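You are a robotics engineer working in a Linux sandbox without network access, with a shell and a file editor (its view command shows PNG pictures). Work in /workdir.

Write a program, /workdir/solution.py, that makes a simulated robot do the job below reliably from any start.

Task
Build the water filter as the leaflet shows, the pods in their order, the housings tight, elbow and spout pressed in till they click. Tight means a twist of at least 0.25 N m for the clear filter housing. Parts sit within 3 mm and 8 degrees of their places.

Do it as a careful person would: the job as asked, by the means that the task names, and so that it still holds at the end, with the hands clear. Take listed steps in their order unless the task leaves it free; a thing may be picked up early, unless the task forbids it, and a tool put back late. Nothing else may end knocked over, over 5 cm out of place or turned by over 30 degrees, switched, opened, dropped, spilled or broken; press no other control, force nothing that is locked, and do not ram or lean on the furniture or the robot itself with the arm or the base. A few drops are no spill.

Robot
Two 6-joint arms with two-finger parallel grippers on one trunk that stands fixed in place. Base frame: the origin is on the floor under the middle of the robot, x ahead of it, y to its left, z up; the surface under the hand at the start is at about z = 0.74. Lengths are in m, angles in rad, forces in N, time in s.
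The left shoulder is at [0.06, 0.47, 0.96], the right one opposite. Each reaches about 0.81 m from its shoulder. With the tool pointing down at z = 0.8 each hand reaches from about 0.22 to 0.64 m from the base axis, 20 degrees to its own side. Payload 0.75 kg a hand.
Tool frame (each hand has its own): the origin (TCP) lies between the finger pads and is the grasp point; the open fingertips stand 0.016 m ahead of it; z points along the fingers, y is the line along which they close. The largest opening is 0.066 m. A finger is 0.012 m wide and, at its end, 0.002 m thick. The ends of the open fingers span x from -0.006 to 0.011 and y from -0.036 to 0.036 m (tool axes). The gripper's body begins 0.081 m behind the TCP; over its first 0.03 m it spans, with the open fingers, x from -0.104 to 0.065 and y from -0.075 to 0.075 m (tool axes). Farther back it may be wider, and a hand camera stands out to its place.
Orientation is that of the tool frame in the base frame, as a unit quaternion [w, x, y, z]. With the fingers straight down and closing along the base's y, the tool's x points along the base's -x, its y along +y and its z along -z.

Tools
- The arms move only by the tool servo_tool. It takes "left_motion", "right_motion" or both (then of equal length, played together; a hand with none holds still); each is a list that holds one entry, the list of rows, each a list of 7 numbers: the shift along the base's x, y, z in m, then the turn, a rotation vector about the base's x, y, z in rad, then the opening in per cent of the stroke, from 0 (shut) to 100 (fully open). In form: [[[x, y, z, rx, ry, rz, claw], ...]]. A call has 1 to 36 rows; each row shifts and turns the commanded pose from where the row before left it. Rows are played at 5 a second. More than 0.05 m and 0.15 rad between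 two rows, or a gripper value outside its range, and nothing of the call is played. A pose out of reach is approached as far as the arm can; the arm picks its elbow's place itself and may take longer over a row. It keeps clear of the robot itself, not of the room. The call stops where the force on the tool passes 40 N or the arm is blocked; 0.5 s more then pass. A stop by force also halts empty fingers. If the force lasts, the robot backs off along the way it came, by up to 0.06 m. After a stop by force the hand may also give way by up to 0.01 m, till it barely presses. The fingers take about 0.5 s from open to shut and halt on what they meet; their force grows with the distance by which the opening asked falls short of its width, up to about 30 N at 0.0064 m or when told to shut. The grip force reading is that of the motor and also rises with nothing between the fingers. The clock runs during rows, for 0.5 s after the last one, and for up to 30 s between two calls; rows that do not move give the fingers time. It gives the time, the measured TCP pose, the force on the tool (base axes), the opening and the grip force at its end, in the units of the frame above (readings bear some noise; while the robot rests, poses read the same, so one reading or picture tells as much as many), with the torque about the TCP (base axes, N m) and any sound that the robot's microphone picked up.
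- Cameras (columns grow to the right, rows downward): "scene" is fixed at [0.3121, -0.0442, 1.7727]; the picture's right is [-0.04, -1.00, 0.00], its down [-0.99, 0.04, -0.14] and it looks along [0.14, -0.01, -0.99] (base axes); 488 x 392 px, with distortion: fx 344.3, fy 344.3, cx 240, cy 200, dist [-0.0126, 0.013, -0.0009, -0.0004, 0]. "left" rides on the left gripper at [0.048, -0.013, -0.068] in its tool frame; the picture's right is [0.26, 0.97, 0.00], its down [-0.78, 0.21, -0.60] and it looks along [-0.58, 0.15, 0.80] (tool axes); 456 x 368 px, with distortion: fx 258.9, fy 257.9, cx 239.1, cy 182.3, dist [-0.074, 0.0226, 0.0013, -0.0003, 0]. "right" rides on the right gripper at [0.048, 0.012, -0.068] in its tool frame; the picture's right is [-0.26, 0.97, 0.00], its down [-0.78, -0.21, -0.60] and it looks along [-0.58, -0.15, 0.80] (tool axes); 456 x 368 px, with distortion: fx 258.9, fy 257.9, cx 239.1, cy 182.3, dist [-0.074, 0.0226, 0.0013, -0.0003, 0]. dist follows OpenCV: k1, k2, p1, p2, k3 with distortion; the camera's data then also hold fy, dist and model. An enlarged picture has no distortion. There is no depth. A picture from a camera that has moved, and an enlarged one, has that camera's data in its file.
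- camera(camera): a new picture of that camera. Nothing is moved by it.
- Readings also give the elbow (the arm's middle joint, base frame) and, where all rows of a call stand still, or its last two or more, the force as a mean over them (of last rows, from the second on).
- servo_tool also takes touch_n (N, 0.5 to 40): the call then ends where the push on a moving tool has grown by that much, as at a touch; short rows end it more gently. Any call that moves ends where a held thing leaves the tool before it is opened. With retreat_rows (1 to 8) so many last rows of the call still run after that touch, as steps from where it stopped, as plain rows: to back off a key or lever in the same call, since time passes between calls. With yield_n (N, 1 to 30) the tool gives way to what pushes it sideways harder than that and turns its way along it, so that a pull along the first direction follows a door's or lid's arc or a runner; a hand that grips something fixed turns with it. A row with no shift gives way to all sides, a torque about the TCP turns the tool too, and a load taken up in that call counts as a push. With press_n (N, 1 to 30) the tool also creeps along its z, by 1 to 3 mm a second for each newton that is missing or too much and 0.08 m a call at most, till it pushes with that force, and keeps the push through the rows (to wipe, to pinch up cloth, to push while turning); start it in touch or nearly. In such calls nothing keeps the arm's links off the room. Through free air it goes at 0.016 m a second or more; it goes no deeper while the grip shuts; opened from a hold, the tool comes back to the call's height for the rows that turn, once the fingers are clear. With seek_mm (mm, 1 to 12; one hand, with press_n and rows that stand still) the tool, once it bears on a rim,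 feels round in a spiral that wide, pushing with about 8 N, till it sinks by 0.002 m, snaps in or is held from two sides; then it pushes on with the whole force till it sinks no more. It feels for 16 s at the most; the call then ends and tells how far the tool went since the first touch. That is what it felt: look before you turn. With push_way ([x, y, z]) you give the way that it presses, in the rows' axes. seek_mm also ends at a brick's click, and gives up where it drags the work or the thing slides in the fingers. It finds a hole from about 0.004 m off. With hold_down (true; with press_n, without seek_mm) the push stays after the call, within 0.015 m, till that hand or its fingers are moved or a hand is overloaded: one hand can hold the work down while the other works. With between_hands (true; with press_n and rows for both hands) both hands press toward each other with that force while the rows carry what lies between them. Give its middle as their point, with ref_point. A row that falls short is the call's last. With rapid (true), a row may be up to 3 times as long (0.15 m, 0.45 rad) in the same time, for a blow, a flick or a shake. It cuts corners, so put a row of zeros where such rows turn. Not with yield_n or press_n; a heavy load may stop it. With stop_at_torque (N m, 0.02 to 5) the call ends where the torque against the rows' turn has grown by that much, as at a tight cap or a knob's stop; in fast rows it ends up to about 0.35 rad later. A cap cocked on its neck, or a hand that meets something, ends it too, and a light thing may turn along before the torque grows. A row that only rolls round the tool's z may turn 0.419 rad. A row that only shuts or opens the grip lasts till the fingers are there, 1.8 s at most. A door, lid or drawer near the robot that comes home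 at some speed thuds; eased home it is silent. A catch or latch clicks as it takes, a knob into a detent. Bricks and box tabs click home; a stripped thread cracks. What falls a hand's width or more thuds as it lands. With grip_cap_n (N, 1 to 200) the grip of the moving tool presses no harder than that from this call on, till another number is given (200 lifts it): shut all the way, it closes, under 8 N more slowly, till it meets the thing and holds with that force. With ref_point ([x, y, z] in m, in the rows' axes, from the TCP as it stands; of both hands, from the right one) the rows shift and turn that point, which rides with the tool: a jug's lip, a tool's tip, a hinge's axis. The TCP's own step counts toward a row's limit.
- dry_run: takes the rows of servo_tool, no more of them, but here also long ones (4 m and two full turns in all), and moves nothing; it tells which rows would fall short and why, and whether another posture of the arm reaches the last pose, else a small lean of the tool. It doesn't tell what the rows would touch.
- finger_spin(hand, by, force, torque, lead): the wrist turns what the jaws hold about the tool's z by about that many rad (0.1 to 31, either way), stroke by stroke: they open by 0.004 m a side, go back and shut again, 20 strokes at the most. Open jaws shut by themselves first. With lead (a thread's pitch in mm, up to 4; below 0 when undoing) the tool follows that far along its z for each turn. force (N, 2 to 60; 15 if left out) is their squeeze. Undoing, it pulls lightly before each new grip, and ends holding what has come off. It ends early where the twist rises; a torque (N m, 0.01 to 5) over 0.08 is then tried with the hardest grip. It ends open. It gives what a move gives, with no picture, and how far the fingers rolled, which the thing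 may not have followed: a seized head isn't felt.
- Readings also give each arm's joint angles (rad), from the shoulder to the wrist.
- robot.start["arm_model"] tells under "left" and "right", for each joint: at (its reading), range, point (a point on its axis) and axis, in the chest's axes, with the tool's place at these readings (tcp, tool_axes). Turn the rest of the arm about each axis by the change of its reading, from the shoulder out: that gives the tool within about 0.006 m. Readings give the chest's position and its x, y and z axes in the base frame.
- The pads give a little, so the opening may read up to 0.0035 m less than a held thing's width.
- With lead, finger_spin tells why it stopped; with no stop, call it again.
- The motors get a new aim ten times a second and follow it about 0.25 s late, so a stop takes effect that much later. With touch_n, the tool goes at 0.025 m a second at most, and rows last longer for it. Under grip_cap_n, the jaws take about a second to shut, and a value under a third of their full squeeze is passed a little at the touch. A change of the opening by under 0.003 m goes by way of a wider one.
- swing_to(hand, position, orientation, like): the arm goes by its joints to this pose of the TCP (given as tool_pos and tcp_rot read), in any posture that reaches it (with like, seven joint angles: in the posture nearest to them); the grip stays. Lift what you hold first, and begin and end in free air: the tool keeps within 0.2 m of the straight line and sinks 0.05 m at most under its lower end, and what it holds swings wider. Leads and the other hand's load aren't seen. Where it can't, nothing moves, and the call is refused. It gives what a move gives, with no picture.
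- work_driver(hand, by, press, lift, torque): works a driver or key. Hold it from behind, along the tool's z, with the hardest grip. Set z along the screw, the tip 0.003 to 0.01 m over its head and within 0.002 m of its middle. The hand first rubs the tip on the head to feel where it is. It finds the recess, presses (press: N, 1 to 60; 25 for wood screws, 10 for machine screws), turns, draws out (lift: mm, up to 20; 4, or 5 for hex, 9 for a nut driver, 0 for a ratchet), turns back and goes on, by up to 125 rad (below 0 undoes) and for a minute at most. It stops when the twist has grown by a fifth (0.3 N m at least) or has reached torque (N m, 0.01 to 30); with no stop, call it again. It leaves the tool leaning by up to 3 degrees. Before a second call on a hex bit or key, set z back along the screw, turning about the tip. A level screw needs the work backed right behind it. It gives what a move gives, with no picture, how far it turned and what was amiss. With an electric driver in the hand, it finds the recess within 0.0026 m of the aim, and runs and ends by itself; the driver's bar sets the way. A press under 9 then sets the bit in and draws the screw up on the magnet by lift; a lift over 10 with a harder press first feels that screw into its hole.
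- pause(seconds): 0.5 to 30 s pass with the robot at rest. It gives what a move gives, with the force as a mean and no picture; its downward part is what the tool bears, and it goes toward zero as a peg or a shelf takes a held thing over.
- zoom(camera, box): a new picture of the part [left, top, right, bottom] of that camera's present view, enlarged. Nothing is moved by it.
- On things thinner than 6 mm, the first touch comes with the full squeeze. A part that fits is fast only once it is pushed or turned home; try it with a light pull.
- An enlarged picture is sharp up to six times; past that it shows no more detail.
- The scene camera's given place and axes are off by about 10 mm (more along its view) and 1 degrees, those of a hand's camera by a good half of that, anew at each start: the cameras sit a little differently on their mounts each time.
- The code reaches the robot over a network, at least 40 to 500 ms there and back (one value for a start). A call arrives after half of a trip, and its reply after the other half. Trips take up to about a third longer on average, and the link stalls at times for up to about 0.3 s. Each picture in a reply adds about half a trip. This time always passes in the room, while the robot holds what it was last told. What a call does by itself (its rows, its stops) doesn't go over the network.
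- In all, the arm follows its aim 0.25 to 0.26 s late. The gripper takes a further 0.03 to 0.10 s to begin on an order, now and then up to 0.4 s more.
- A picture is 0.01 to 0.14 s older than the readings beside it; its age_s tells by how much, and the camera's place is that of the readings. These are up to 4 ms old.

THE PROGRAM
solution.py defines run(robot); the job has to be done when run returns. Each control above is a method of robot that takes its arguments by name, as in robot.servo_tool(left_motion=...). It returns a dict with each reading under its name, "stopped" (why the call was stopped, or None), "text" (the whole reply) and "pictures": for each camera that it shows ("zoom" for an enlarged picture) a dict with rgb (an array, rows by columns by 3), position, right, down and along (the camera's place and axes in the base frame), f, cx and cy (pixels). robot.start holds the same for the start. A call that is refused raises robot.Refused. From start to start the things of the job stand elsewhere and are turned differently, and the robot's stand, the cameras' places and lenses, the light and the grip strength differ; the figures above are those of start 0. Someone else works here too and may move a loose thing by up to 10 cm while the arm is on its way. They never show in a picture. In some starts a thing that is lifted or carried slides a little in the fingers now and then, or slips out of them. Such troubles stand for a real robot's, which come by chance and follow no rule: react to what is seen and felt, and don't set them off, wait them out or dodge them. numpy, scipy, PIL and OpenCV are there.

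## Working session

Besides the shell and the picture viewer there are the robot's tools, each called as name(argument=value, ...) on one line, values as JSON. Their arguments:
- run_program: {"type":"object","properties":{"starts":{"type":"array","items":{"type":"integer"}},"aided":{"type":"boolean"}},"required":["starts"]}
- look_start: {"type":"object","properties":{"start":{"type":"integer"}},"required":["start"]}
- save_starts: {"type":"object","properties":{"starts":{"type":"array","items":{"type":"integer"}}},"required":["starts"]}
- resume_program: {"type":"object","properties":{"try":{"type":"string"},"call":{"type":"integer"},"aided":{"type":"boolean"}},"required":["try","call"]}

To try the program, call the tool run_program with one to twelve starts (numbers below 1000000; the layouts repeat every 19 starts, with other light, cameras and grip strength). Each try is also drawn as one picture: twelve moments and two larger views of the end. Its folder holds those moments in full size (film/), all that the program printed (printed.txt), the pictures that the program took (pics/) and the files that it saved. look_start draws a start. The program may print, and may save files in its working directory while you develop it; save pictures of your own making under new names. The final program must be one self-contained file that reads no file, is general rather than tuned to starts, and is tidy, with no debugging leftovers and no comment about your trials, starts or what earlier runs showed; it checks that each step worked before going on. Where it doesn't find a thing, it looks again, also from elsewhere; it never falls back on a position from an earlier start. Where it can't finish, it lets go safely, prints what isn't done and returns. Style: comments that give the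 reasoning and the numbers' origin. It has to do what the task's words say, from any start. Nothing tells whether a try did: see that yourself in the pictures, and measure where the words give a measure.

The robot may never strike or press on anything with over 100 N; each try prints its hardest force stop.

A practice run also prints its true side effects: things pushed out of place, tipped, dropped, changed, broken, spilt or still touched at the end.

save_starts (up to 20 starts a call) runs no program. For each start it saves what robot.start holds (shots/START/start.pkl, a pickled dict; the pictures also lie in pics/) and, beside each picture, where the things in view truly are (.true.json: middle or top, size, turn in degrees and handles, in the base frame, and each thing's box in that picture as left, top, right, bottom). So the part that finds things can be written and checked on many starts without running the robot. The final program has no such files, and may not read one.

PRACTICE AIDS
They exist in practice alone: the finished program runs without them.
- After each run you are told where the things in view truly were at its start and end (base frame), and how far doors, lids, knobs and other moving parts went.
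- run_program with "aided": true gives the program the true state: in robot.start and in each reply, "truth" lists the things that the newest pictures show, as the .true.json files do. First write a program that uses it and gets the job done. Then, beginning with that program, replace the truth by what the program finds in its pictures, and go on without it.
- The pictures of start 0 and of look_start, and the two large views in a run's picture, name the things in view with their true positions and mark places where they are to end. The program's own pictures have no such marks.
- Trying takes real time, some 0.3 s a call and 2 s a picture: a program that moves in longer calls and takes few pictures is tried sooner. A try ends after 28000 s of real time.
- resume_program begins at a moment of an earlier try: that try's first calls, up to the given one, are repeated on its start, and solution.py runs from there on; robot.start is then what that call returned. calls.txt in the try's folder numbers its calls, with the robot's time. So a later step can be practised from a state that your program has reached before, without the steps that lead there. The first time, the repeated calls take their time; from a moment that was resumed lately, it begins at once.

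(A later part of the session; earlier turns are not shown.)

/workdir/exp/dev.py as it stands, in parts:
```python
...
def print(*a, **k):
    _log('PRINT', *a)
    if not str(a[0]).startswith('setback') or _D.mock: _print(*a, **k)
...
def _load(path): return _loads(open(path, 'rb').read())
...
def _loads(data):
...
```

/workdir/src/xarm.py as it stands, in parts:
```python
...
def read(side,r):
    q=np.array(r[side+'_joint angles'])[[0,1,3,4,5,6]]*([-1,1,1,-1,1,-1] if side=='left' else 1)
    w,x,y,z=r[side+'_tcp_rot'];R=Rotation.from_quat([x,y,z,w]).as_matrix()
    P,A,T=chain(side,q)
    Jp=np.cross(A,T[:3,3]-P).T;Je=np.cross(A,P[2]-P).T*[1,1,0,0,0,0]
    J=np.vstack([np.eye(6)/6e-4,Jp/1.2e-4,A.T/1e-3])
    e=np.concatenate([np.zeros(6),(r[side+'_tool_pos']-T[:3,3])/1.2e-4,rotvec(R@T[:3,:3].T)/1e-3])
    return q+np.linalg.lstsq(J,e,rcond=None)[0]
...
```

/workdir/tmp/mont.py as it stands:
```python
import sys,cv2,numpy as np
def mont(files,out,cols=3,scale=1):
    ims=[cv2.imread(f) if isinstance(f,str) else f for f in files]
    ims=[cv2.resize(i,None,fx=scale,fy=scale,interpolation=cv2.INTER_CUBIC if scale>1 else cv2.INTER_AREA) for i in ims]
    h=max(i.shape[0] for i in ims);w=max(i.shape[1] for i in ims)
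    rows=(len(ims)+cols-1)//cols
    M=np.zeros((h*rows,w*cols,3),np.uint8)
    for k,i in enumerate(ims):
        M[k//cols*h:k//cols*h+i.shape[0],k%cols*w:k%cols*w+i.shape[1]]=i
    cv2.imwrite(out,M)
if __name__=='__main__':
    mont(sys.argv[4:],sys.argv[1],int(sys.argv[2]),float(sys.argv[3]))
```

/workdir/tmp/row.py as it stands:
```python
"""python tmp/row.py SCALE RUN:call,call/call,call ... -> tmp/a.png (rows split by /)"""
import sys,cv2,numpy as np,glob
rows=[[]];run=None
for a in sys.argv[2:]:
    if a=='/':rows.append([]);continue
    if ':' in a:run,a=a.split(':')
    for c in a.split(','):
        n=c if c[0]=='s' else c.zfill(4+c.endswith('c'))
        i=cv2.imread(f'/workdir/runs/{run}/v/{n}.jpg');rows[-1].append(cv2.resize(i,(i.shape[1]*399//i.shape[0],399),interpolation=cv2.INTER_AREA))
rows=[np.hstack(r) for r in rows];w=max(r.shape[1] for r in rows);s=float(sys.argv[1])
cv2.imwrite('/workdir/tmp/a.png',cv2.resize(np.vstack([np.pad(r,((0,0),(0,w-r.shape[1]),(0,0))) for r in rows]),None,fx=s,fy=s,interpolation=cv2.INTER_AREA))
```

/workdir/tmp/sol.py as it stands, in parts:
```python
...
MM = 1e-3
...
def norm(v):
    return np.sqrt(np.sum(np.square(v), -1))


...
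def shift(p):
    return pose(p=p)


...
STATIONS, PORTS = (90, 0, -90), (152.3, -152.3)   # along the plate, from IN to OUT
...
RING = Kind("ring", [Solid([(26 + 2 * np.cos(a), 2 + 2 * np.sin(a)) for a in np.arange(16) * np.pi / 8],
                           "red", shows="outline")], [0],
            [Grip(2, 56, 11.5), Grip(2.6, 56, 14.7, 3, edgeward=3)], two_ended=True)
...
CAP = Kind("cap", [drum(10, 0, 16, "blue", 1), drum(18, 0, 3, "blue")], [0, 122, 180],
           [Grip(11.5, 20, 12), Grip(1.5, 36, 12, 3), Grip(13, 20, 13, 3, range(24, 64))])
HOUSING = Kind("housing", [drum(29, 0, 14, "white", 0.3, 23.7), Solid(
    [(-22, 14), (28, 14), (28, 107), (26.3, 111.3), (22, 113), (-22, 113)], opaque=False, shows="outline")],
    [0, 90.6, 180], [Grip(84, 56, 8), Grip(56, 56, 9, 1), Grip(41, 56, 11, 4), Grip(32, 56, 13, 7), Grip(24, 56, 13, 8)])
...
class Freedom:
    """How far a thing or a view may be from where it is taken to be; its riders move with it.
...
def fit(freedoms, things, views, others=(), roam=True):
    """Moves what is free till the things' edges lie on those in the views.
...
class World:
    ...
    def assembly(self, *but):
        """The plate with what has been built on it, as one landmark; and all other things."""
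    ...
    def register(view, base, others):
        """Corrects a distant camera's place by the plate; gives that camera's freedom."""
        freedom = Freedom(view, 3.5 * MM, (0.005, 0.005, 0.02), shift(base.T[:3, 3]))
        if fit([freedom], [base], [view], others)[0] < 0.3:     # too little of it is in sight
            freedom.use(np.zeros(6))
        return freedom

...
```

View /workdir/tmp/a.png

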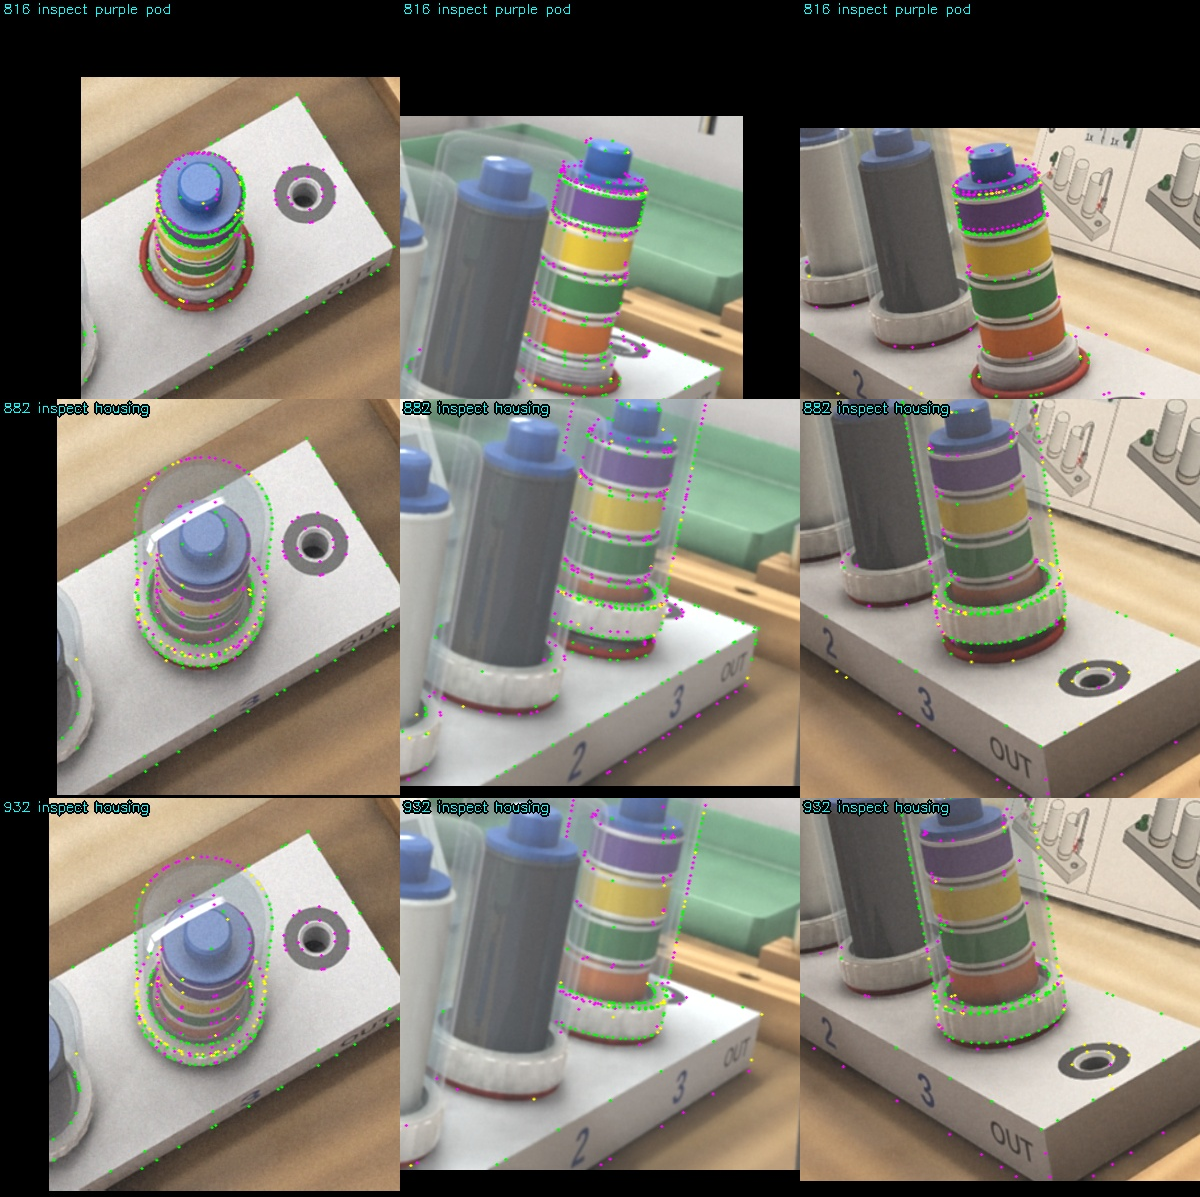

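```bash
cd /workdir && cat tmp/dl.py | head -40; cat tmp/st.py; cat tmp/rs.py | head -40
```

```text
import sys,os,glob,time
os.environ['OPENBLAS_NUM_THREADS']='1';os.chdir('/workdir');sys.path.insert(0,'tmp')
exec(compile(open('tmp/sol.py').read(),'tmp/sol.py','exec'));exec(compile(open('exp/dev.py').read(),'exp/dev.py','exec'))
from mont import mont
_CFG.clear();_D.mock=True;_D.log=open('/dev/null','w');_D.robot=object();print=_print
def why(J,part,hand,ghosts=()):
    s=Site(hand,part,all_grasps(part.shape),hand.obstacles(part)+list(ghosts));arm=hand.arm
    idx=np.flatnonzero(np.isfinite(s.cost));print(hand.arm.side,len(idx),'reachable, rise',s.rise)
    for k in idx[np.argsort(s.cost[idx])][:400]:
        at,back,lifted=s.stops(k);q=arm.joints(np.stack([at,back,lifted]));P=arm_points(arm,q,s.grasps.openings[k])
        o=[(t.shape.name,round(d.min()*1e3),int(i[d.argmin()]//P.shape[1]),(apply(inv(at),P[0,i[d.argmin()]%P.shape[1]])*1e3).round().astype(int).tolist()) for t,i,d in nearby(P.reshape(-1,3),s.obstacles,.01) if d.min()<.0057]
        print(k,'hd %.0f tl %.0f up %.1f'%(np.arctan2(at[1,2],at[0,2])/DEG,np.arccos(-at[2,2])/DEG,at[2,0]),q[0],o)
def rect(view,T,xs,ys):
    """picture of the plane z=0 of T: rows along xs, columns along ys (mm)"""
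    P=apply(inv(view.T)@T,grid(xs,ys,[0])*MM).reshape(len(xs),len(ys),3);x,y=P[...,0]/P[...,2],P[...,1]/P[...,2];im=np.zeros(x.shape+(3,),np.uint8)
    for p in view.pictures:
        k1,k2,p1,p2,_=p.get('dist',np.zeros(5));r=x*x+y*y;k=1+k1*r+k2*r*r
        m=np.stack([x*k*p['f']+p['cx']-.5,y*k*p.get('fy',p['f'])+p['cy']-.5],-1).astype(np.float32)
        cv2.remap(np.ascontiguousarray(np.asarray(p['rgb'],np.uint8)[...,::-1]),m,None,cv2.INTER_CUBIC,im,cv2.BORDER_TRANSPARENT)
    return im

def recall(f):
    """(object, method name, args, views); also from the old format"""
    x=_load(f)
    if len(x)==2:
        s,name,a,_D.cur=_loads(x[0]);views=x[1]
    else:
        s,views,fr,seat=x;W=getattr(s,'world',s)
        _D.cur=seat and [o for o in leaflet_seats(W.plate) if str(o)==str(seat)][0]
        if seat:_D.cur.column=()
        if isinstance(s,Hand):
            pv=getattr(_D,'prev',None)
            if s.part and pv and pv.part and pv.part.shape is s.part.shape:s.hold=pv.hold
            if s.part:s.spot=apply(inv(s.hold),PADS)*Z-.0085*X*(s.part.shape is ELBOW and s.width>.03)
            _D.prev=s
        if isinstance(s,World):name,a='inspect',[fr]
        elif len(views)>1:name,a='study_site',[_D.cur.mouth()[:3,3]]
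        elif s.part:name,a='study_load',[]
        else:name,a='sees',[fr[0].subject,.03]
    W=getattr(s,'world',s);_D.job=type('J',(),dict(world=W));it=iter(views+views[-1:])
import glob,re,sys,numpy as np
for f in sorted(glob.glob(f'/workdir/runs/{sys.argv[1]}_start*/log.txt')):
    o=[];on=0;caps={}
    for l in open(f):
        w=l.split()
        if w[2]=='straighten':on=1;o.append('|')
        if w[2]=='fill':on=0;cur=l.partition('fill')[2].strip()
        m=re.search(r'inspect (\w+) share \[(.*?)\].*foot \[(.*?)\]',l)
        if m:
            v=np.array(m[3].split(),float);t='%s(%.1f,%.1f)'%('' if m[1]=='True' else 'F',*v[:2])
            if on:o.append(t)
            elif cur.startswith('cap') and '| cap' in l:caps[cur]=t
    print(f.split('start')[1][:-8],'caps',*caps.values(),*o)
"""replay saved studies: python tmp/rs.py RUN [calls..] -> tmp/v/NNNN.jpg"""
exec(open('/workdir/tmp/dl.py').read())
run_=sys.argv[1];fs=sorted(glob.glob(f'/workdir/runs/{run_}/v/[012]*.pkl')) if len(sys.argv)<3 else [f'/workdir/runs/{run_}/v/{int(c):04d}.pkl' for c in sys.argv[2:]]
os.makedirs('tmp/v',exist_ok=True);os.chdir('tmp');_D.mock=False;_D.log=sys.stdout
for f in fs:
    _D.calls=int(f[-8:-4]);t=time.process_time();replay(f);_D.t=time.process_time()-t
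```

```bash
cd /workdir && cat parts/25_kit.py; sed -n '/^class Freedom/,$p' parts/30_vision.py
```

```text
# ---------------------------------------------------------------- the kit
# Sizes and colours of the kit, as measured in enlarged pictures. A colour is its hue
# and the tolerance on it in degrees, then the ranges of its saturation and of its
# brightness, with the base plate taken as white.
COLOURS = {
    None: (0, 999, -1, 2, -1, 9),
    "red": (8, 11, 0.38, 2, 0.12, 9),
    "orange": (23, 8, 0.56, 2, 0.2, 9),
    "yellow": (48, 9, 0.5, 2, 0.2, 9),
    "green": (125, 30, 0.22, 2, 0.08, 9),
    "blue": (220, 18, 0.28, 2, 0.1, 9),
    "purple": (272, 22, 0.24, 2, 0.1, 9),
    "white": (0, 999, -1, 0.19, 0.33, 9),
    "black": (0, 999, -1, 0.3, -1, 0.4),
    "wood": (31, 14, 0.25, 0.7, 0.15, 9),
}
# Heights. The plate fixes the frame that all is measured in, so only their differences count.
TABLE_TOP, BOARD_TOP, PLATE_TOP = 0.74, 0.752, 0.7817
STATIONS, PORTS = (90, 0, -90), (152.3, -152.3)   # along the plate, from IN to OUT
BOSS, STEM = 14, 18

PLATE = Shape("base plate", [
    block((-45.4, 45.4), (-175.5, 175.5), (-29.7, 0), "white"),
    *(Solid([(23.5, 0), (23.5, 12), (21.5, BOSS), (7, BOSS), (5.5, 12.5), (5.5, 0)], "white", shift(y * MM * Y))
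      for y in STATIONS),
    *(drum(15, 0, 0.1, colour, bore=8.6, at=shift(y * MM * Y), shows="outline")
      for y, colour in zip(PORTS, ("green", "black")))])
BOARD = Shape("board", [block((-168, 168), (-351, 351), (-12, 0), "wood")], 0.05)


class Kind(Shape):
    """A kind of part. Its origin is the middle of its foot, and z points up when it is in place.

    rests: the tilts about its x (degrees) at which it lies still on a flat surface.
    grips: see Grip, the better ones first.
    """

    def __init__(self, name, solids, rests, grips, two_ended=False, pointed=False):
        super().__init__(name, solids)
        self.rests, self.grips, self.two_ended, self.pointed = np.array(rests) * DEG, grips, two_ended, pointed
        self.length = self.high[2]
        self.anchor = solids[0].surface(4 * MM).mean(0)    # the spot that pictures tell best


# Where the pads take a part, in mm: the height on its axis, its width there and how far ahead
# of the TCP that spot lies (the fingers end at 16). cost marks the less secure grips; the
# fingertip ones are for parts at the edge of the reach. pitches are the angles between the
# fingers and the axis, bearings the sides that the hand can come from, aside is how far
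# the spot is off the axis, and edgeward how far it is off the pads' middle line.
Grip = namedtuple("Grip", "height width ahead cost pitches bearings aside edgeward",
                  defaults=(0, [*range(-150, 0, 10), *range(0, 120, 5), *range(120, 190, 10)], range(0, 360, 10), 0, 0))

RING = Kind("ring", [Solid([(26 + 2 * np.cos(a), 2 + 2 * np.sin(a)) for a in np.arange(16) * np.pi / 8],
                           "red", shows="outline")], [0],
            [Grip(2, 56, 11.5), Grip(2.6, 56, 14.7, 3, edgeward=3)], two_ended=True)
TUBE = Kind("tube", [drum(5, 0, 103, bevel=1)], [90], [Grip(76, 10, 7), Grip(70, 10, 14.5, 3)], two_ended=True)
CARTRIDGES = [Kind(f"{colour} cartridge", [drum(19.5, 0, 80, colour, 1, 5.5, 2)], [0, 90],
                   [Grip(60, 39, 8), Grip(40, 39, 9, 1), Grip(69, 39, 11, 4)], two_ended=True) for colour in ("white", "black")]
PODS = [Kind(f"{colour} pod", [drum(19.4, 0, 20, colour, 1, 5.5, 2), drum(19.5, 1, 3), drum(19.5, 17, 19)], [0, 90],
             [Grip(12, 39, 10), Grip(15, 39, 12.5, 3)], two_ended=True)
        for colour in ("orange", "green", "yellow", "purple")]
CAP = Kind("cap", [drum(10, 0, 16, "blue", 1), drum(18, 0, 3, "blue")], [0, 122, 180],
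           [Grip(11.5, 20, 12), Grip(1.5, 36, 12, 3), Grip(13, 20, 13, 3, range(24, 64))])
HOUSING = Kind("housing", [drum(29, 0, 14, "white", 0.3, 23.7), Solid(
    [(-22, 14), (28, 14), (28, 107), (26.3, 111.3), (22, 113), (-22, 113)], opaque=False, shows="outline")],
    [0, 90.6, 180], [Grip(84, 56, 8), Grip(56, 56, 9, 1), Grip(41, 56, 11, 4), Grip(32, 56, 13, 7), Grip(24, 56, 13, 8)])
ELBOW = Kind("elbow", [Solid([(-8, 18), (10, 18), (10, 40.2), (8, 42.2), (-8, 42.2)], "green"), drum(6, 0, 18, "green"),
                       drum(8, 0, 27, "green", 1, 4, at=along(-X, 32.7 * MM * Z))], [92, -92],
             [Grip(32.5, 20, 9, bearings=[*range(-30, 40, 10), *range(150, 220, 10)]),
              Grip(32.7, 37, 12, 1.5, bearings=(90, -90), aside=-8.5)], pointed=True)
BEND = [(0, 0, 42), *((x + 25 * np.cos(a), 0, 119.3 + 25 * np.sin(a)) for x, begin in ((-25, 0), (-31, 90))
                      for a in (begin + np.linspace(0, 90, 5)) * DEG), (-56, 0, 109)]
SPOUT = Kind("spout", [Solid([(-8, 18), (10, 18), (10, 40.2), (8, 42.2), (-8, 42.2)]), drum(6, 0, 18),
                       *(rod(a, b, 4.8) for a, b in zip(BEND, BEND[1:]))],
             [92, -92], [Grip(31, 20, 9), Grip(31, 20, 12, 1.5)], pointed=True)

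RACK = Shape("rack", [block((-76, 76), (-17, 17), (0, 24), "wood")])
BAR = Shape("bar", [block((-36, 36), (-10, 10), (0, 8), "wood")])
PAGE = turn(Y, -61 * DEG)
LEAFLET = Shape("leaflet", [
    Solid([(x, y, z) for x, z in ((1, -2), (150, 267), (200, -2)) for y in (-209, 209)], shows=None),
    block((1, 308), (-209, 209), (-2, 0), "white", at=PAGE, shows="outline")], 0.05)
# Its printed frame and its view from above tell the sheet's rim from the other lines.
PRINT = [block((11, 98), (-200, 200), (-0.1, 0), "white", at=PAGE, shows="outline"),
         block((32, 69), (-195.5, -57), (-0.1, 0), at=PAGE, shows="outline"),
         *(drum(10.5, -0.1, 0, "white", at=PAGE @ shift(MM * (50.5 * X + y * Y)), shows="outline")
           for y in (-91.5, -127, -162))]
# The table stands in a corner of the room. These two are given from the board's middle.
TABLE = Shape("table", [block((-215, 540), (-700, 700), (-60, -12), shows=None)], 0.5)
WALL = Shape("wall", [block((-700, 540), (-900, -660), (-60, 900), shows=None, opaque=False)], 0.5)
TRUNK = Shape("trunk", [block((-300, 190), (-620, 620), (600, 835), shows=None, opaque=False)], 0.5)
# Cloths and a tray lie on either side of the board; these blocks keep the arms above them.
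CLUTTER = Shape("clutter", [block((-200, 400), (395, 700), (-12, 55), shows=None, opaque=False),
                            block((-200, 440), (-700, -354), (-12, 25), shows=None)], 0.5)
# The holders that the kit comes in, with the places of the parts on them.
HOLDERS = [(RACK, [(TUBE, shift(MM * (x * X + 6 * Z))) for x in (-53, 0, 53)]),
           (RACK, [(ELBOW, shift(MM * (6 * Z - 53 * X))), (SPOUT, shift(MM * (6 * Z + 53 * X)) @ turn(Z, np.pi))]),
           *[(BAR, [(RING, shift(8 * MM * Z))])] * 3]

# The gripper in the tool's frame; a finger is given as z, span in x and thickness, its tip at y = 0.
FINGER = ((16, (-2.5, 8.5), 2), (0, (-9, 14), 10), (-20, (-17, 20), 19), (-50, (-29, 29), 26), (-73, (-22, 22), 26))
FINGERS = [Shape("finger", [Solid([corner for z, xs, thick in FINGER for x in xs for corner in (
    (x, side * 0.05 * (16 - z), z), (0.8 * x, side * thick, z))])], 10 * MM) for side in (1, -1)]
PALMS = [Shape("palm", [
    block((-20, 20), (-75, 75), (-100, -73)),       # rail
    Solid([(x, y, z) for x, z in ((20, -100), (20, -88), (53, -70), (57, -70), (65, -83), (54, -94))
           for y in ys]),                           # camera
    block((-42, 30), (-35, 35), (-200, -85)),       # motor and wrist
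    block((-118, -40), (-30, 30), (-140, -92))],    # bracket
    18 * MM) for ys in ((-24, -4), (4, 24))]
class Freedom:
    """How far a thing or a view may be from where it is taken to be; its riders move with it.

    The spreads (m, rad) hold along the axes of frame, and the turns are about its origin.
    """

    def __init__(self, subject, shifts, turns, frame=None, riders=()):
        self.movers = [subject, *riders]
        self.frame = shift(subject.T[:3, 3]) if frame is None else frame
        self.spread = np.r_[np.broadcast_to(shifts, 3), np.broadcast_to(turns, 3)]
        self.used = np.zeros(6)     # in units of the spreads
        self.knowledge = np.eye(6)  # inverse covariance of that

    def change(self, used):
        new, old = (self.frame @ nudged(np.eye(4), amount * self.spread) for amount in (used, self.used))
        return new @ inv(old)

    def use(self, used):
        for mover in self.movers:
            mover.T = self.change(used) @ mover.T
        self.used = used

    def sense(self, outline):
        return (outline.thing in self.movers) - (outline.view in self.movers)

    def effect(self, outline, slope):
        """How the misses of an outline change with each of the six."""
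        pivot = apply(self.frame, self.used[:3] * self.spread[:3])
        lever = apply(outline.thing.T, outline.edges[:, 0]) - pivot
        R = self.frame[:3, :3]
        return self.sense(outline) * np.c_[slope @ R, np.cross(lever, slope) @ R] * self.spread

    def roam(self, outlines, trials=900):
        """Tries poses all over the spread, then ever closer round the best of them, and refines the last few."""
        outlines = [o for o in outlines if self.sense(o) and len(o.edges)]
        if not outlines:
            return

        def seen_at(outline, used):
            change = self.change(used)
            return inv(outline.view.T) @ (change if self.sense(outline) > 0 else inv(change)) @ outline.thing.T
        moved = [np.stack(o.pixels(seen_at(o, self.used + np.eye(7, 6)))[:2], -1) for o in outlines]
        blur = [norm(np.median(norm(places[:6] - places[6]), 1)) for places in moved]
        motion = np.hstack([(places[:6] - places[6]).reshape(6, -1) for places in moved])
        metric = np.linalg.qr(motion.T, "r").T / np.sqrt(motion.shape[1] / 2)    # turns a change into pixels
        dice, best, width = np.random.default_rng(0), self.used[None], 1.3
        while width * max(blur) > 3:
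            tried = best[np.arange(trials) % len(best)] + width * dice.normal(size=(trials, 6)) * (self.spread > 0)
            tried = np.vstack([best, tried])
            score = sum(o.coarse(seen_at(o, tried), 2 ** round(np.log2(max(2, pixels * width / 6))))
                        for o, pixels in zip(outlines, blur))
            score = score / sum(len(o.edges) for o in outlines) - 0.003 * np.sum(tried ** 2, 1)
            best, width = tried[peaks(score, tried @ metric, max(2, 0.2 * width * max(blur)), 12)], 0.5 * width
        outcomes = []
        for start in [self.used, *best[:4]]:
            self.use(start)
            refine([self], outlines, (2.5, 1.7, 1.2))
            outcomes.append((sum(o.match()[0].sum() for o in outlines) - 0.3 * self.used @ self.used, self.used))
        self.use(max(outcomes, key=lambda pair: pair[0])[1])


def peaks(scores, places, apart, most):
    """The numbers of the best scores whose places are that far apart."""
    scores, found = np.array(scores, float), []
    while len(found) < most and scores.max() > -np.inf:
        found.append(scores.argmax())
        scores[norm(places - places[found[-1]]) < apart] = -np.inf
    return found


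def flat(thing, spread, swing):
    """The freedom of something that can only slide and turn on the table."""
    return Freedom(thing, (spread, spread, 0), (0, 0, swing), shift(thing.middle))


def refine(freedoms, outlines, slacks):
    """Gauss-Newton steps on the edges' misses, with ever less slack in matching them."""
    for slack in slacks:
        used = np.concatenate([freedom.used for freedom in freedoms])
        knowledge, pull = np.eye(len(used)), used.copy()
        for outline in outlines:
            weight, miss, slope = outline.match(slack)
            weight = weight / (1 + weight.sum() / WORTH)
            J = np.hstack([freedom.effect(outline, slope) for freedom in freedoms])
            knowledge += J.T * weight @ J
            pull += J.T @ (weight * miss)
        for k, (freedom, new) in enumerate(zip(freedoms, (used - np.linalg.solve(knowledge, pull)).reshape(-1, 6))):
            freedom.use(new)
            freedom.knowledge = knowledge[6 * k:6 * k + 6, 6 * k:6 * k + 6]


def fit(freedoms, things, views, others=(), roam=True):
    """Moves what is free till the things' edges lie on those in the views.

    Gives, for each thing, the share of its edges that were found.
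    """
    def outlines(most):
        return [Outline(thing, view, [*things, *others], most) for thing in things for view in views]
    if roam:
        rough = outlines(160)
        for freedom in freedoms:
            freedom.roam(rough)
    fine = outlines(300)
    refine(freedoms, fine, (1.7, 1.3, 1, 1) if roam else (2.5, 2, 1.5, 1.2, 1, 1))
    found = {thing: np.concatenate([o.match()[0] for o in fine if o.thing is thing]) for thing in things}
    return [found[thing].sum() / (len(found[thing]) + 6) for thing in things]


def best_fit(thing, views, others, guesses):
    """Fits a thing from each guess, a change of height and a freedom; gives the best share.

    The first guess is the likely one, so the others have to do clearly better.
    """
    start, outcomes = thing.T, []
    for rise, freedom in guesses:
        thing.T = shift(rise * Z) @ start
        share = fit([freedom], [thing], views, others)[0]
        outcomes.append((share - 0.05 * bool(outcomes), share, thing.T))
    _, share, thing.T = max(outcomes, key=lambda outcome: outcome[0])
    return share
```

```bash
cd /workdir && sed -n '40,80p' tmp/dl.py; cat > tmp/shear.py <<'E'
"""cap offset at station N at each inspect from the straighten on"""
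exec(open('/workdir/tmp/dl.py').read())
st=int(sys.argv[1])
for pre in sys.argv[2:]:
  for d in sorted(glob.glob(f'runs/{pre}*')):
    L=open(d+'/log.txt').read().splitlines();idx=[i for i,l in enumerate(L) if f'fill housing at station {st}' in l]
    if not idx:continue
    a=max(i for i in range(idx[0]) if ' inspect ' in L[i]);b=next((i for i in range(idx[-1]+1,len(L)) if ' fill ' in L[i] or 'straighten' in L[i]),len(L))
    o=[]
    for l in L[a:b]:
        if ' inspect ' not in l:continue
        c=int(l.split()[0]);f=f'{d}/v/{c:04d}.pkl'
        if not os.path.exists(f):continue
        x=_load(f);W,name,args,cur=_loads(x[0]);views=x[1]
        foot=W.plate.T@shift(MM*(STATIONS[st-1]*Y+94*Z))
        col=[p for p in W.parts if p.done and p.shape is not RING and norm((p.T-foot)[:2,3])<.02]
        cap=[p for p in col if p.shape is CAP]
        if not cap:continue
        cap=cap[0];cap.T=foot
        base,others=W.assembly(*col);h=[p for p in args[:1] if p.shape is HOUSING]
        for v in views:W.register(v,base,others+h)
        fr=Freedom(cap,(3*MM,3*MM,.5*MM),0,riders=[p for p in col if p is not cap and p.T[2,3]>foot[2,3]-.025])
        s=fit([fr],[cap],views,[base,*others,*h])[0];e=(cap.T-foot)[:3,3]*1e3
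        o.append('%d:(%.1f,%.1f|%.2f)'%(c,e[0],e[1],s))
    print(d[5:],*o,flush=True)
E
time python tmp/shear.py 3 033 031 030
```

```text
    W=getattr(s,'world',s);_D.job=type('J',(),dict(world=W));it=iter(views+views[-1:])
    def vw(*a):v=next(it);_D.views.append((v,v.T));return v
    W.view=vw
    if name=='study_load':a=[s.view()]
    return s,name,a,views
def replay(f):
    s,name,a,views=recall(f)
    try:return getattr(s,name)(*a)
    except Setback as e:print(e)
033_start80 842:(-0.7,-0.7|0.67)
033_start81
033_start82 871:(-0.2,1.5|0.60)
033_start83 1012:(0.3,0.3|0.71)
033_start84
033_start85 836:(-0.3,1.2|0.67)
033_start86 817:(0.0,0.3|0.59)
033_start87 816:(-0.8,-0.2|0.68)
033_start88 1285:(0.8,0.4|0.67)
033_start89 844:(-0.9,0.4|0.67)
031_start49 849:(-1.0,-0.2|0.68)
031_start50 842:(0.2,1.3|0.58)
031_start54 986:(-0.2,0.5|0.67)
031_start56 829:(-0.6,0.1|0.63)
031_start57
031_start58 852:(-0.9,-0.4|0.67)
031_start60 806:(-0.6,0.0|0.67)
031_start70
030_start40
030_start42
030_start43
030_start44
030_start45
030_start46
030_start47
030_start48
030_start51
real	0m9.565s
user	0m8.856s
sys	0m0.437s
```

```bash
cd /workdir && ls runs/033_start87/v | grep -E "^0(8[0-9]|9[0-4]).*pkl" | tr '\n' ' '; grep -n -E "fill housing at station 3| inspect |straighten" runs/033_start87/log.txt | sed -n '/ 813 /,/ 933 /p' | cut -c1-100 | head; grep -n -E "fill housing|straighten" runs/033_start81/log.txt | cut -c1-100; ls runs/030_start40/v | tail -3
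```

```text
0813.pkl 0816.pkl 0825.pkl 0827.pkl 0831.pkl 0833.pkl 0858.pkl 0862.pkl 0865.pkl 0868.pkl 0872.pkl 0876.pkl 0882.pkl 0888.pkl 0932.pkl 0942.pkl 0945.pkl 0949.pkl 649: 813 1429.9   inspect True share [0.59] | housing d[-0.4  0.2 -1.5] r0.6 tilt 0.5 | vs mouth [-0
650: 813 1429.9 straighten  
651: 816 1429.9  inspect True share [0.54] | purple pod d[-1.1 -0.2  0. ] r0.0 tilt 0.1 | vs mouth [
652: 817 1436.4 CHECKPOINT fill housing at station 3 real 3810s cpu 196s mem 391MB
703: 882 1533.8  inspect True share [0.58] | housing d[-0.4  0.6  0.2] r0.3 tilt 0.4 | vs mouth [-0.
738: 932 1676.1   inspect True share [0.59] | housing d[-0.2 -0.2 -1.3] r0.5 tilt 0.4 | vs mouth [-0
791:1006 1812.8  inspect True share [0.61] | elbow d[-0.7 -0.5  0.6] r1.3 tilt 1.2 | vs mouth [  0.8
806:1022 1839.5   inspect True share [0.61] | elbow d[-0.  -0.1 -0.2] r0.9 tilt 0.8 | vs mouth [  0.
835:1063 1911.2  inspect True share [0.65] | spout d[-0.6  0.1 -2.3] r3.1 tilt 2.6 | vs mouth [  0.9
850:1080 1940.0   inspect True share [0.65] | spout d[ 0.1 -0.1 -0.6] r0.6 tilt 0.3 | vs mouth [  0.
675: 834 1296.5 straighten  
677: 838 1302.3 CHECKPOINT fill housing at station 2 real 2731s cpu 204s mem 400MB
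767: 957 1569.0 straighten  
769: 961 1575.1 CHECKPOINT fill housing at station 1 real 3965s cpu 219s mem 400MB
873:1098 1864.4 straighten  
889:1123 1907.6 CHECKPOINT fill housing at station 3 real 5390s cpu 248s mem 400MB
search0299.pkl
search0960.pkl
search1084.pkl
```

```bash
cd /workdir && sed -i "s/if ' fill ' in L\[i\] or 'straighten' in L\[i\]/if 'CHECKPOINT' in L[i] or 'straighten' in L[i]/; s/col=\[p for p in W.parts if p.done and p.shape is not RING/col=[p for p in W.parts if p.shape not in (RING,HOUSING)/" tmp/shear.py && time python tmp/shear.py 3 033 031 030 029 2>&1 | tail -42
```

```text
033_start80 842:(-0.7,-0.7|0.67) 931:(-0.3,-0.7|0.46) 981:(-0.1,-0.6|0.43)
033_start81 1122:(0.8,0.4|0.69) 1194:(1.2,0.5|0.40) 1252:(-1.1,0.5|0.41)
033_start82 871:(-0.2,1.5|0.60) 951:(-0.7,1.6|0.34) 1009:(-1.4,1.6|0.31) 1012:(-1.4,1.5|0.32) 1034:(-0.9,1.6|0.32)
033_start83 1012:(0.3,0.3|0.71) 1089:(0.1,0.7|0.40) 1139:(0.6,0.7|0.37)
033_start84 1132:(1.4,1.6|0.61) 1209:(0.0,-0.3|0.34) 1261:(-1.0,0.4|0.31) 1264:(-1.2,0.4|0.31) 1282:(-3.9,1.0|0.31) 1285:(-3.8,0.6|0.31) 1304:(-4.3,1.6|0.37) 1307:(-4.7,0.8|0.36) 1325:(-1.1,-1.2|0.03) 1366:(-1.5,1.7|0.33) 1388:(-0.5,1.7|0.33)
033_start85 836:(-0.3,1.2|0.67) 904:(0.2,0.5|0.35) 956:(0.8,0.8|0.31)
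033_start86 817:(0.0,0.3|0.59) 860:(1.0,0.0|0.35) 910:(0.0,0.1|0.33) 913:(-0.1,0.0|0.31) 938:(-0.4,0.1|0.31)
033_start87 816:(-0.8,-0.2|0.68) 882:(-1.0,-0.4|0.40) 932:(-3.8,-0.2|0.39)
033_start88 1285:(0.8,0.4|0.67) 1321:(0.8,-0.0|0.41) 1362:(1.8,0.2|0.37)
033_start89 844:(-0.9,0.4|0.67) 882:(-1.0,-0.0|0.39) 933:(-0.3,-0.1|0.37)
031_start49 849:(-1.0,-0.2|0.68) 915:(-0.8,-0.1|0.41) 965:(-0.9,0.0|0.38)
031_start50 842:(0.2,1.3|0.58) 882:(0.0,1.8|0.30) 922:(0.5,2.2|0.26)
031_start54 986:(-0.2,0.5|0.67) 1005:(-0.1,0.9|0.66) 1066:(-0.1,0.9|0.69) 1108:(-0.2,0.9|0.43) 1165:(0.0,1.5|0.37)
031_start56 829:(-0.6,0.1|0.63) 904:(-0.7,0.1|0.39) 950:(0.4,0.3|0.34)
031_start57 898:(-0.2,0.5|0.68) 942:(-0.8,-0.2|0.41) 993:(-1.8,-0.4|0.38)
031_start58 852:(-0.9,-0.4|0.67) 922:(-0.2,-1.1|0.39) 972:(-1.1,-1.0|0.38)
031_start60 806:(-0.6,0.0|0.67) 841:(-0.2,0.1|0.41) 887:(-2.4,0.4|0.39)
031_start70 870:(0.0,0.9|0.60) 909:(-0.7,0.2|0.57) 965:(0.5,0.1|0.59) 1016:(0.2,-0.5|0.33) 1069:(-0.6,0.2|0.29)
030_start40 928:(-1.3,1.3|0.62) 997:(-1.6,1.1|0.33) 1049:(-1.1,1.3|0.29)
030_start42 957:(-0.5,-0.1|0.75) 1028:(0.0,0.4|0.46) 1084:(-1.3,0.3|0.45)
030_start43 929:(-1.2,0.8|0.68) 995:(-1.0,1.3|0.42) 1056:(0.4,1.3|0.40)
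030_start44 901:(-1.2,1.1|0.52) 969:(-1.4,1.1|0.34) 1017:(-0.1,1.0|0.29)
030_start45 954:(-0.2,1.0|0.68) 1020:(-0.2,0.9|0.40) 1066:(0.6,1.0|0.35)
030_start46 1013:(-1.0,1.1|0.68) 1048:(-1.1,1.5|0.41) 1103:(-0.9,1.5|0.36)
030_start47 893:(0.5,-0.2|0.74) 962:(1.2,-0.0|0.52) 1013:(1.6,0.3|0.46)
030_start48 936:(-1.1,0.5|0.67) 985:(-0.3,-0.2|0.35) 1039:(0.2,0.3|0.33)
030_start51 981:(0.1,-0.1|0.69)
029_start30 814:(0.3,-0.4|0.71) 883:(-0.1,1.4|0.35) 934:(0.1,1.3|0.34)
029_start31 948:(0.8,-0.4|0.65) 981:(0.6,0.0|0.38) 1024:(0.7,-0.1|0.31)
029_start33 852:(-0.9,-0.2|0.68) 923:(0.5,1.2|0.37)
029_start34 809:(-0.9,-0.5|0.69) 844:(-0.1,0.2|0.45) 892:(-0.5,0.5|0.41)
029_start35 799:(-0.8,-0.4|0.69) 871:(-1.6,0.5|0.36) 920:(-1.1,0.8|0.33)
029_start36 853:(0.7,-0.7|0.68) 887:(1.2,0.3|0.44) 929:(1.5,0.2|0.44)
029_start37 911:(-1.0,0.2|0.62) 979:(-1.4,-0.4|0.34) 1026:(1.0,-0.6|0.29)
029_start38 887:(-3.3,0.0|0.64) 906:(-3.7,-0.0|0.69) 953:(-5.2,-2.8|0.38) 1003:(-5.7,-2.2|0.36)
029_start41 936:(-1.8,-0.9|0.70) 972:(-1.1,-0.5|0.42) 1026:(-1.6,-0.9|0.40)
real	1m0.562s
user	0m59.439s
sys	0m0.657s
```

```bash
cd /workdir; for r in 82 84 86; do grep -E "inspect.*housing" runs/033_start$r/log.txt | tail -n +5 | sed 's/| vs mouth \[[^]]*\]//;s/  */ /g' | cut -c1-140; echo; done; grep -h -E "inspect.*housing" runs/03[013]_start*/log.txt | grep -o "foot \[[^]]*\]" | tr -d '[]' | awk '$4<-2{print $4}' | sort -n | tr '\n' ' '; python tmp/row.py 0.8 033_start84:0270 / 1261 / 1307 / 033_start86:0910
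```

```text
 951 1541.5 inspect True share [0.51] | housing d[ 0.1 2.4 -0.6] r0.4 tilt 0.5 foot [0.1 2. 0.2] yaw -0.0 
1009 1698.8 inspect True share [0.55] | housing d[-0.6 0.2 -0.1] r0.7 tilt 0.6 foot [-0.7 0.2 -4.7] yaw -0.0 
1012 1698.8 inspect True share [0.59] | housing d[ 0.3 -0.1 -1.2] r0.3 tilt 0.3 foot [-0.4 0.1 -5.9] yaw -0.0 
1034 1740.1 inspect True share [0.57] | housing d[-0.3 0. -1.2] r0.7 tilt 0.6 foot [-0.4 0. -5.8] yaw 0.0 

1209 2023.4 inspect True share [0.51] | housing d[ 0. -1. -0.7] r1.5 tilt 1.0 foot [ 0.3 -0.6 1. ] yaw 0.0 
1261 2181.2 inspect True share [0.45] | housing d[3.3 0.7 1. ] r1.5 tilt 1.4 foot [ 3.5 0.7 -3.6] yaw -0.0 
1264 2181.2 inspect True share [0.46] | housing d[-2.9 -0.5 0.4] r2.5 tilt 1.7 foot [ 0.3 -0. -3.2] yaw -0.0 
1282 2217.8 inspect True share [0.46] | housing d[ 1.2 -0.2 1.8] r2.7 tilt 2.6 foot [ 1.4 -0.4 -2.8] yaw 0.0 
1285 2217.8 inspect True share [0.45] | housing d[-0.2 0. -0.4] r2.4 tilt 1.6 foot [ 0.9 -0.3 -3.2] yaw -0.0 
1304 2254.3 inspect True share [0.48] | housing d[ 3.3 0.3 -0.3] r1.5 tilt 1.2 foot [ 3.3 0.1 -4.9] yaw 0.0 
1307 2254.3 inspect True share [0.49] | housing d[-0.3 -0.1 0.3] r0.4 tilt 1.4 foot [ 3. 0. -4.6] yaw 0.0 
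1325 2285.3 inspect False share [0.23] | housing d[-7.3 -0. -1.2] r8.2 tilt 8.2 foot [-6.6 -0.8 -1.1] yaw 0.0 
1366 2344.9 inspect True share [0.54] | housing d[-0.7 -2.3 -4.5] r1.7 tilt 1.7 foot [-0.9 -2.4 -4.5] yaw 0.0 
1388 2417.8 inspect True share [0.55] | housing d[-0.6 -2. -1.1] r1.5 tilt 1.4 foot [-0.7 -2.1 -5.7] yaw 0.0 

 860 1411.2 inspect True share [0.52] | housing d[ 0.4 0.4 -0.3] r0.7 tilt 0.3 foot [-0.4 -0.2 0.6] yaw 0.0 
 910 1549.7 inspect True share [0.5] | housing d[-1. 0.8 1.3] r1.0 tilt 0.7 foot [-1.1 0.7 -3.3] yaw 0.0 
 913 1549.7 inspect True share [0.48] | housing d[-0. 0.2 0.4] r0.3 tilt 0.9 foot [-1.1 0.9 -2.9] yaw -0.0 
 938 1595.5 inspect True share [0.54] | housing d[-0.5 0.3 -0.7] r0.9 tilt 0.6 foot [-0.5 0.2 -5.4] yaw 0.0 

-9.3 -8.9 -8.6 -7.9 -7.8 -7.1 -7.1 -6.8 -6.8 -6.8 -6.7 -6.6 -6.5 -6.5 -6.4 -6.4 -6.4 -6.4 -6.4 -6.4 -6.4 -6.4 -6.3 -6.3 -6.3 -6.3 -6.3 -6.3 -6.3 -6.3 -6.3 -6.2 -6.2 -6.2 -6.2 -6.2 -6.2 -6.2 -6.2 -6.2 -6.2 -6.2 -6.2 -6.2 -6.2 -6.2 -6.2 -6.2 -6.1 -6.1 -6.1 -6.1 -6.1 -6.1 -6.1 -6.1 -6.1 -6.1 -6.1 -6.1 -6.1 -6.1 -6. -6. -6. -6. -6. -6. -6. -6. -6. -6. -6. -6. -6. -6. -5.9 -5.9 -5.9 -5.9 -5.8 -5.8 -5.8 -5.7 -5.6 -5.4 -5.1 -4.9 -4.7 -4.6 -4.5 -3.6 -3.3 -3.2 -3.2 -2.9 -2.8 
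```

View /workdir/tmp/a.png

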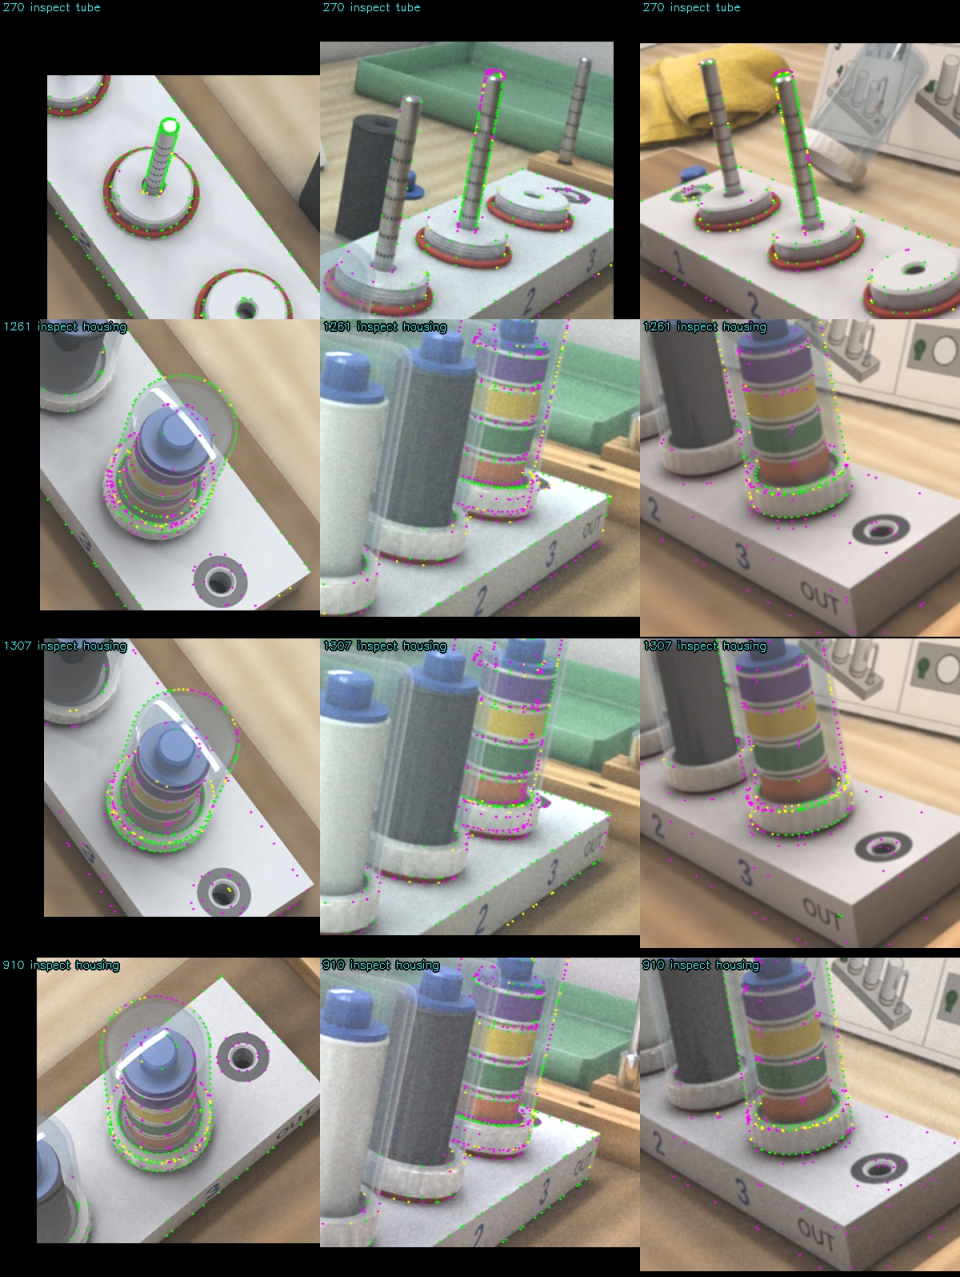

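```bash
cd /workdir && cat parts/40_arm.py | sed -n '60,201p'; cat tmp/ed.py
```

```text
        wrist = elbow @ turn(Y, q[2]) @ shift(FOREARM * Z)
        tool = wrist @ turn(Z, q[3]) @ turn(Y, q[4]) @ turn(Z, q[5]) @ shift(HAND * Z)
        return elbow[..., :3, 3], wrist[..., :3, 3], tool

    def jacobian(self, q):
        return step_between(self.links(q)[2], self.links(q + 1e-5 * np.eye(6))[2]).T / 1e-5

    def tool(self, q=None):
        return shift(self.base_error) @ self.links((self.q if q is None else q) + self.joint_error)[2]

    def joints(self, T):
        """The readings at which the tool is at T, elbow up and wrist bent down; NaN out of reach."""
        x, y, z = np.moveaxis(T[..., :3, 3] - HAND * T[..., :3, 2] - self.shoulder - self.base_error, -1, 0)
        upper, kink = norm(UPPER_ARM), np.arctan2(UPPER_ARM[0], UPPER_ARM[2])
        cosine = (x * x + y * y + z * z - upper ** 2 - FOREARM ** 2) / (2 * upper * FOREARM)
        bend = np.arccos(np.clip(cosine, -1, 1))
        q1, q3 = np.arctan2(y, x), bend + kink
        q2 = (np.arctan2(np.hypot(x, y), z) - kink
              - np.arctan2(FOREARM * np.sin(bend), upper + FOREARM * np.cos(bend)))
        M = inv(turn(Z, q1) @ turn(Y, q2 + q3)) @ T
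        q4, q6 = np.arctan2(M[..., 1, 2], M[..., 0, 2]), np.arctan2(M[..., 2, 1], -M[..., 2, 0])
        q = np.stack([q1, q2, q3, q4, np.arccos(np.clip(M[..., 2, 2], -1, 1)), q6], -1)
        return np.where((np.abs(cosine) < 1)[..., None], wrap(q - self.joint_error), np.nan)

    def follow(self, poses):
        """The joint path through the poses."""
        path = self.joints(np.asarray(poses))
        if not np.all((path > JOINT_LOW) & (path < JOINT_HIGH)) or np.abs(np.diff(path, axis=0)).max(initial=0) > 1:
            raise Setback("out of reach")
        return path

    def bodies(self):
        """The fingers, the palm and the two long links as they stand."""
        elbow, wrist, tool = self.links(self.q + self.joint_error)
        things = [Thing(finger, tool @ shift(side * self.width / 2 * Y)) for finger, side in zip(FINGERS, (1, -1))]
        things += [Thing(self.palm, tool), *(Thing(LINK, along(end - elbow, elbow)) for end in (wrist, self.shoulder))]
        return [Thing(thing.shape, shift(self.base_error) @ thing.T) for thing in things]

    def send(self, aims, **options):
        """Plays joint aims as rows."""
        poses = self.links(np.vstack([self.aim, aims]))[2]
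        rows = []
        for step in step_between(poses[:-1], poses[1:]):
            parts = int(max(norm(step[:3]) / 0.049, norm(step[3:]) / 0.148)) + 1
            rows += [[*(step / parts).tolist(), float(100 * self.opening / STROKE)]] * parts
        for first in range(0, len(rows), 36):
            motion = {f"{self.side}_motion": [rows[first:first + 36]]}
            self.take_readings(self.robot.servo_tool(**motion, **options))
            if self.reply["stopped"]:
                break
        self.aim = aims[-1]
        if self.reply["stopped"] or np.abs(self.q - self.aim).max() > 0.25:
            self.aim, self.goal, self.adrift = self.lead(self.q), self.q, True     # the robot holds it where it is
            raise Stopped(f"the {self.side} arm stopped: {self.reply['stopped'] or 'it fell short'}")

    def lead(self, q):
        """The aim that brings the joints to q."""
        elbow, _, tool = self.links(q)
        centre = apply(tool, -0.1 * Z)
        overhang = np.array([0, norm((centre - self.shoulder)[:2]), norm((centre - elbow)[:2]), 0, 0, 0])
        return q - DROOP * overhang + FRICTION * self.drag + self.trim

    def play(self, path, **options):
        aims = []
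        for q in path:
            self.drag = np.clip(self.drag + (q - self.goal) / 1.5e-3, -1, 1)
            self.goal = q
            aims.append(self.lead(q))
        self.send(np.array(aims), **options)

    def swing(self, q):
        """Goes to q by an absolute order, which makes the aim known again."""
        self.drag, self.trim = np.clip(self.drag + (q - self.q) / 0.02, -1, 1), np.zeros(6)
        aim = self.lead(q)
        T = self.links(aim)[2]
        try:
            self.take_readings(self.robot.swing_to(
                hand=self.side, position=T[:3, 3].tolist(), like=np.insert(aim * self.mirror, 2, 0).tolist(),
                orientation=np.roll(Rotation.from_matrix(T[:3, :3]).as_quat(), 1).tolist()))
        except self.robot.Refused as refusal:
            raise Setback(f"swing refused: {refusal}")
        self.aim, self.goal, self.adrift = aim, q, False

    def line(self, T, speed):
        """The joint path that takes the tool straight to T at about that speed (m/s)."""
        start = self.tool(self.goal)
        step = step_between(start, T)
        rows = int(max(norm(step[:3]), 0.12 * norm(step[3:])) * 5 / speed) + 2
        return self.follow(nudged(start, np.outer(eased(rows), step)))

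    def tour(self, stops):
        """The joint path that goes straight in joint space from stop to stop, as fast as rows may."""
        legs = []
        for a, b in zip([self.goal, *stops], stops):
            poses = self.tool(np.linspace(a, b, 5))
            steps = step_between(poses[:-1], poses[1:])
            rows = 1.6 * max(norm(steps[:, :3]).sum() / 0.049, norm(steps[:, 3:]).sum() / 0.148, norm(b - a) / 0.3)
            legs.append(a + np.outer(eased(int(rows) + 2), b - a))
        return np.vstack(legs)

    def slide(self, T, speed=0.06, **options):
        self.play(self.line(T, speed), **options)

    def settle(self, T, onward=None, within=1.0 * MM, tries=5):
        """Brings the tool to T in free air, ready to go on to another pose, or else straight down.

        Friction is repeatable only if every joint arrives from a known side, so each
        try backs off by a few millimetres, comes again and learns what is left over.
        """
        path = self.line(T, 0.1)
        step = np.r_[-Z, 0, 0, 0] if onward is None else step_between(T, onward)
        q, way = path[-1], unit(step[:3])
        rates = np.linalg.lstsq(self.jacobian(q), step, rcond=1e-3)[0]
        run_up = np.where(rates < 0, -1, 1) * np.array([4, 7, 6, 8, 8, 12]) * 1e-3
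        path = path - np.outer(eased(len(path)), run_up)
        for done in range(tries):
            self.play([*path, *(q - np.outer([1, 0.7, 0.35, 0, 0], run_up))])
            miss = step_between(self.tool(), T)
            if norm(miss[:3] - 0.7 * (miss[:3] @ way) * way) < within and norm(miss[3:]) < 0.025:
                break
            self.learn(1 / (1 + done))
            path = [q - run_up]
        self.learn()

    def learn(self, share=1.0):
        """Takes the gap between goal and readings as part of the lead; for free air only."""
        gap = share * (self.goal - self.q)
        self.goal = self.goal - gap
        if self.adrift:     # then it is the aim that is not where it was thought to be
            self.aim = self.aim - gap
        else:
            self.trim = self.trim + gap

    def grip(self, opening, **options):
        self.opening = float(np.clip(opening, 0, STROKE))
        self.send(np.array([self.aim] * 2), **options)


def eased(rows):
    """Fractions of a move, row by row, that start and end gently."""
    t = np.arange(1, rows + 1) / rows
    return t - 0.6 * np.sin(2 * np.pi * t) / (2 * np.pi)
import glob
def sub(n,a,b,cnt=1):
    p=glob.glob(f'/workdir/parts/{n}*.py')[0] if isinstance(n,int) else n;s=open(p).read()
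    assert s.count(a)>=1,(p,a[:60]);assert cnt!=1 or s.count(a)==1,('many',p,a[:60]);open(p,'w').write(s.replace(a,b))
def between(n,a,b,new):
    p=glob.glob(f'/workdir/parts/{n}*.py')[0] if isinstance(n,int) else n;s=open(p).read()
    i=s.index(a);j=s.index(b,i+1) if b else len(s);open(p,'w').write(s[:i]+new+s[j:])
```

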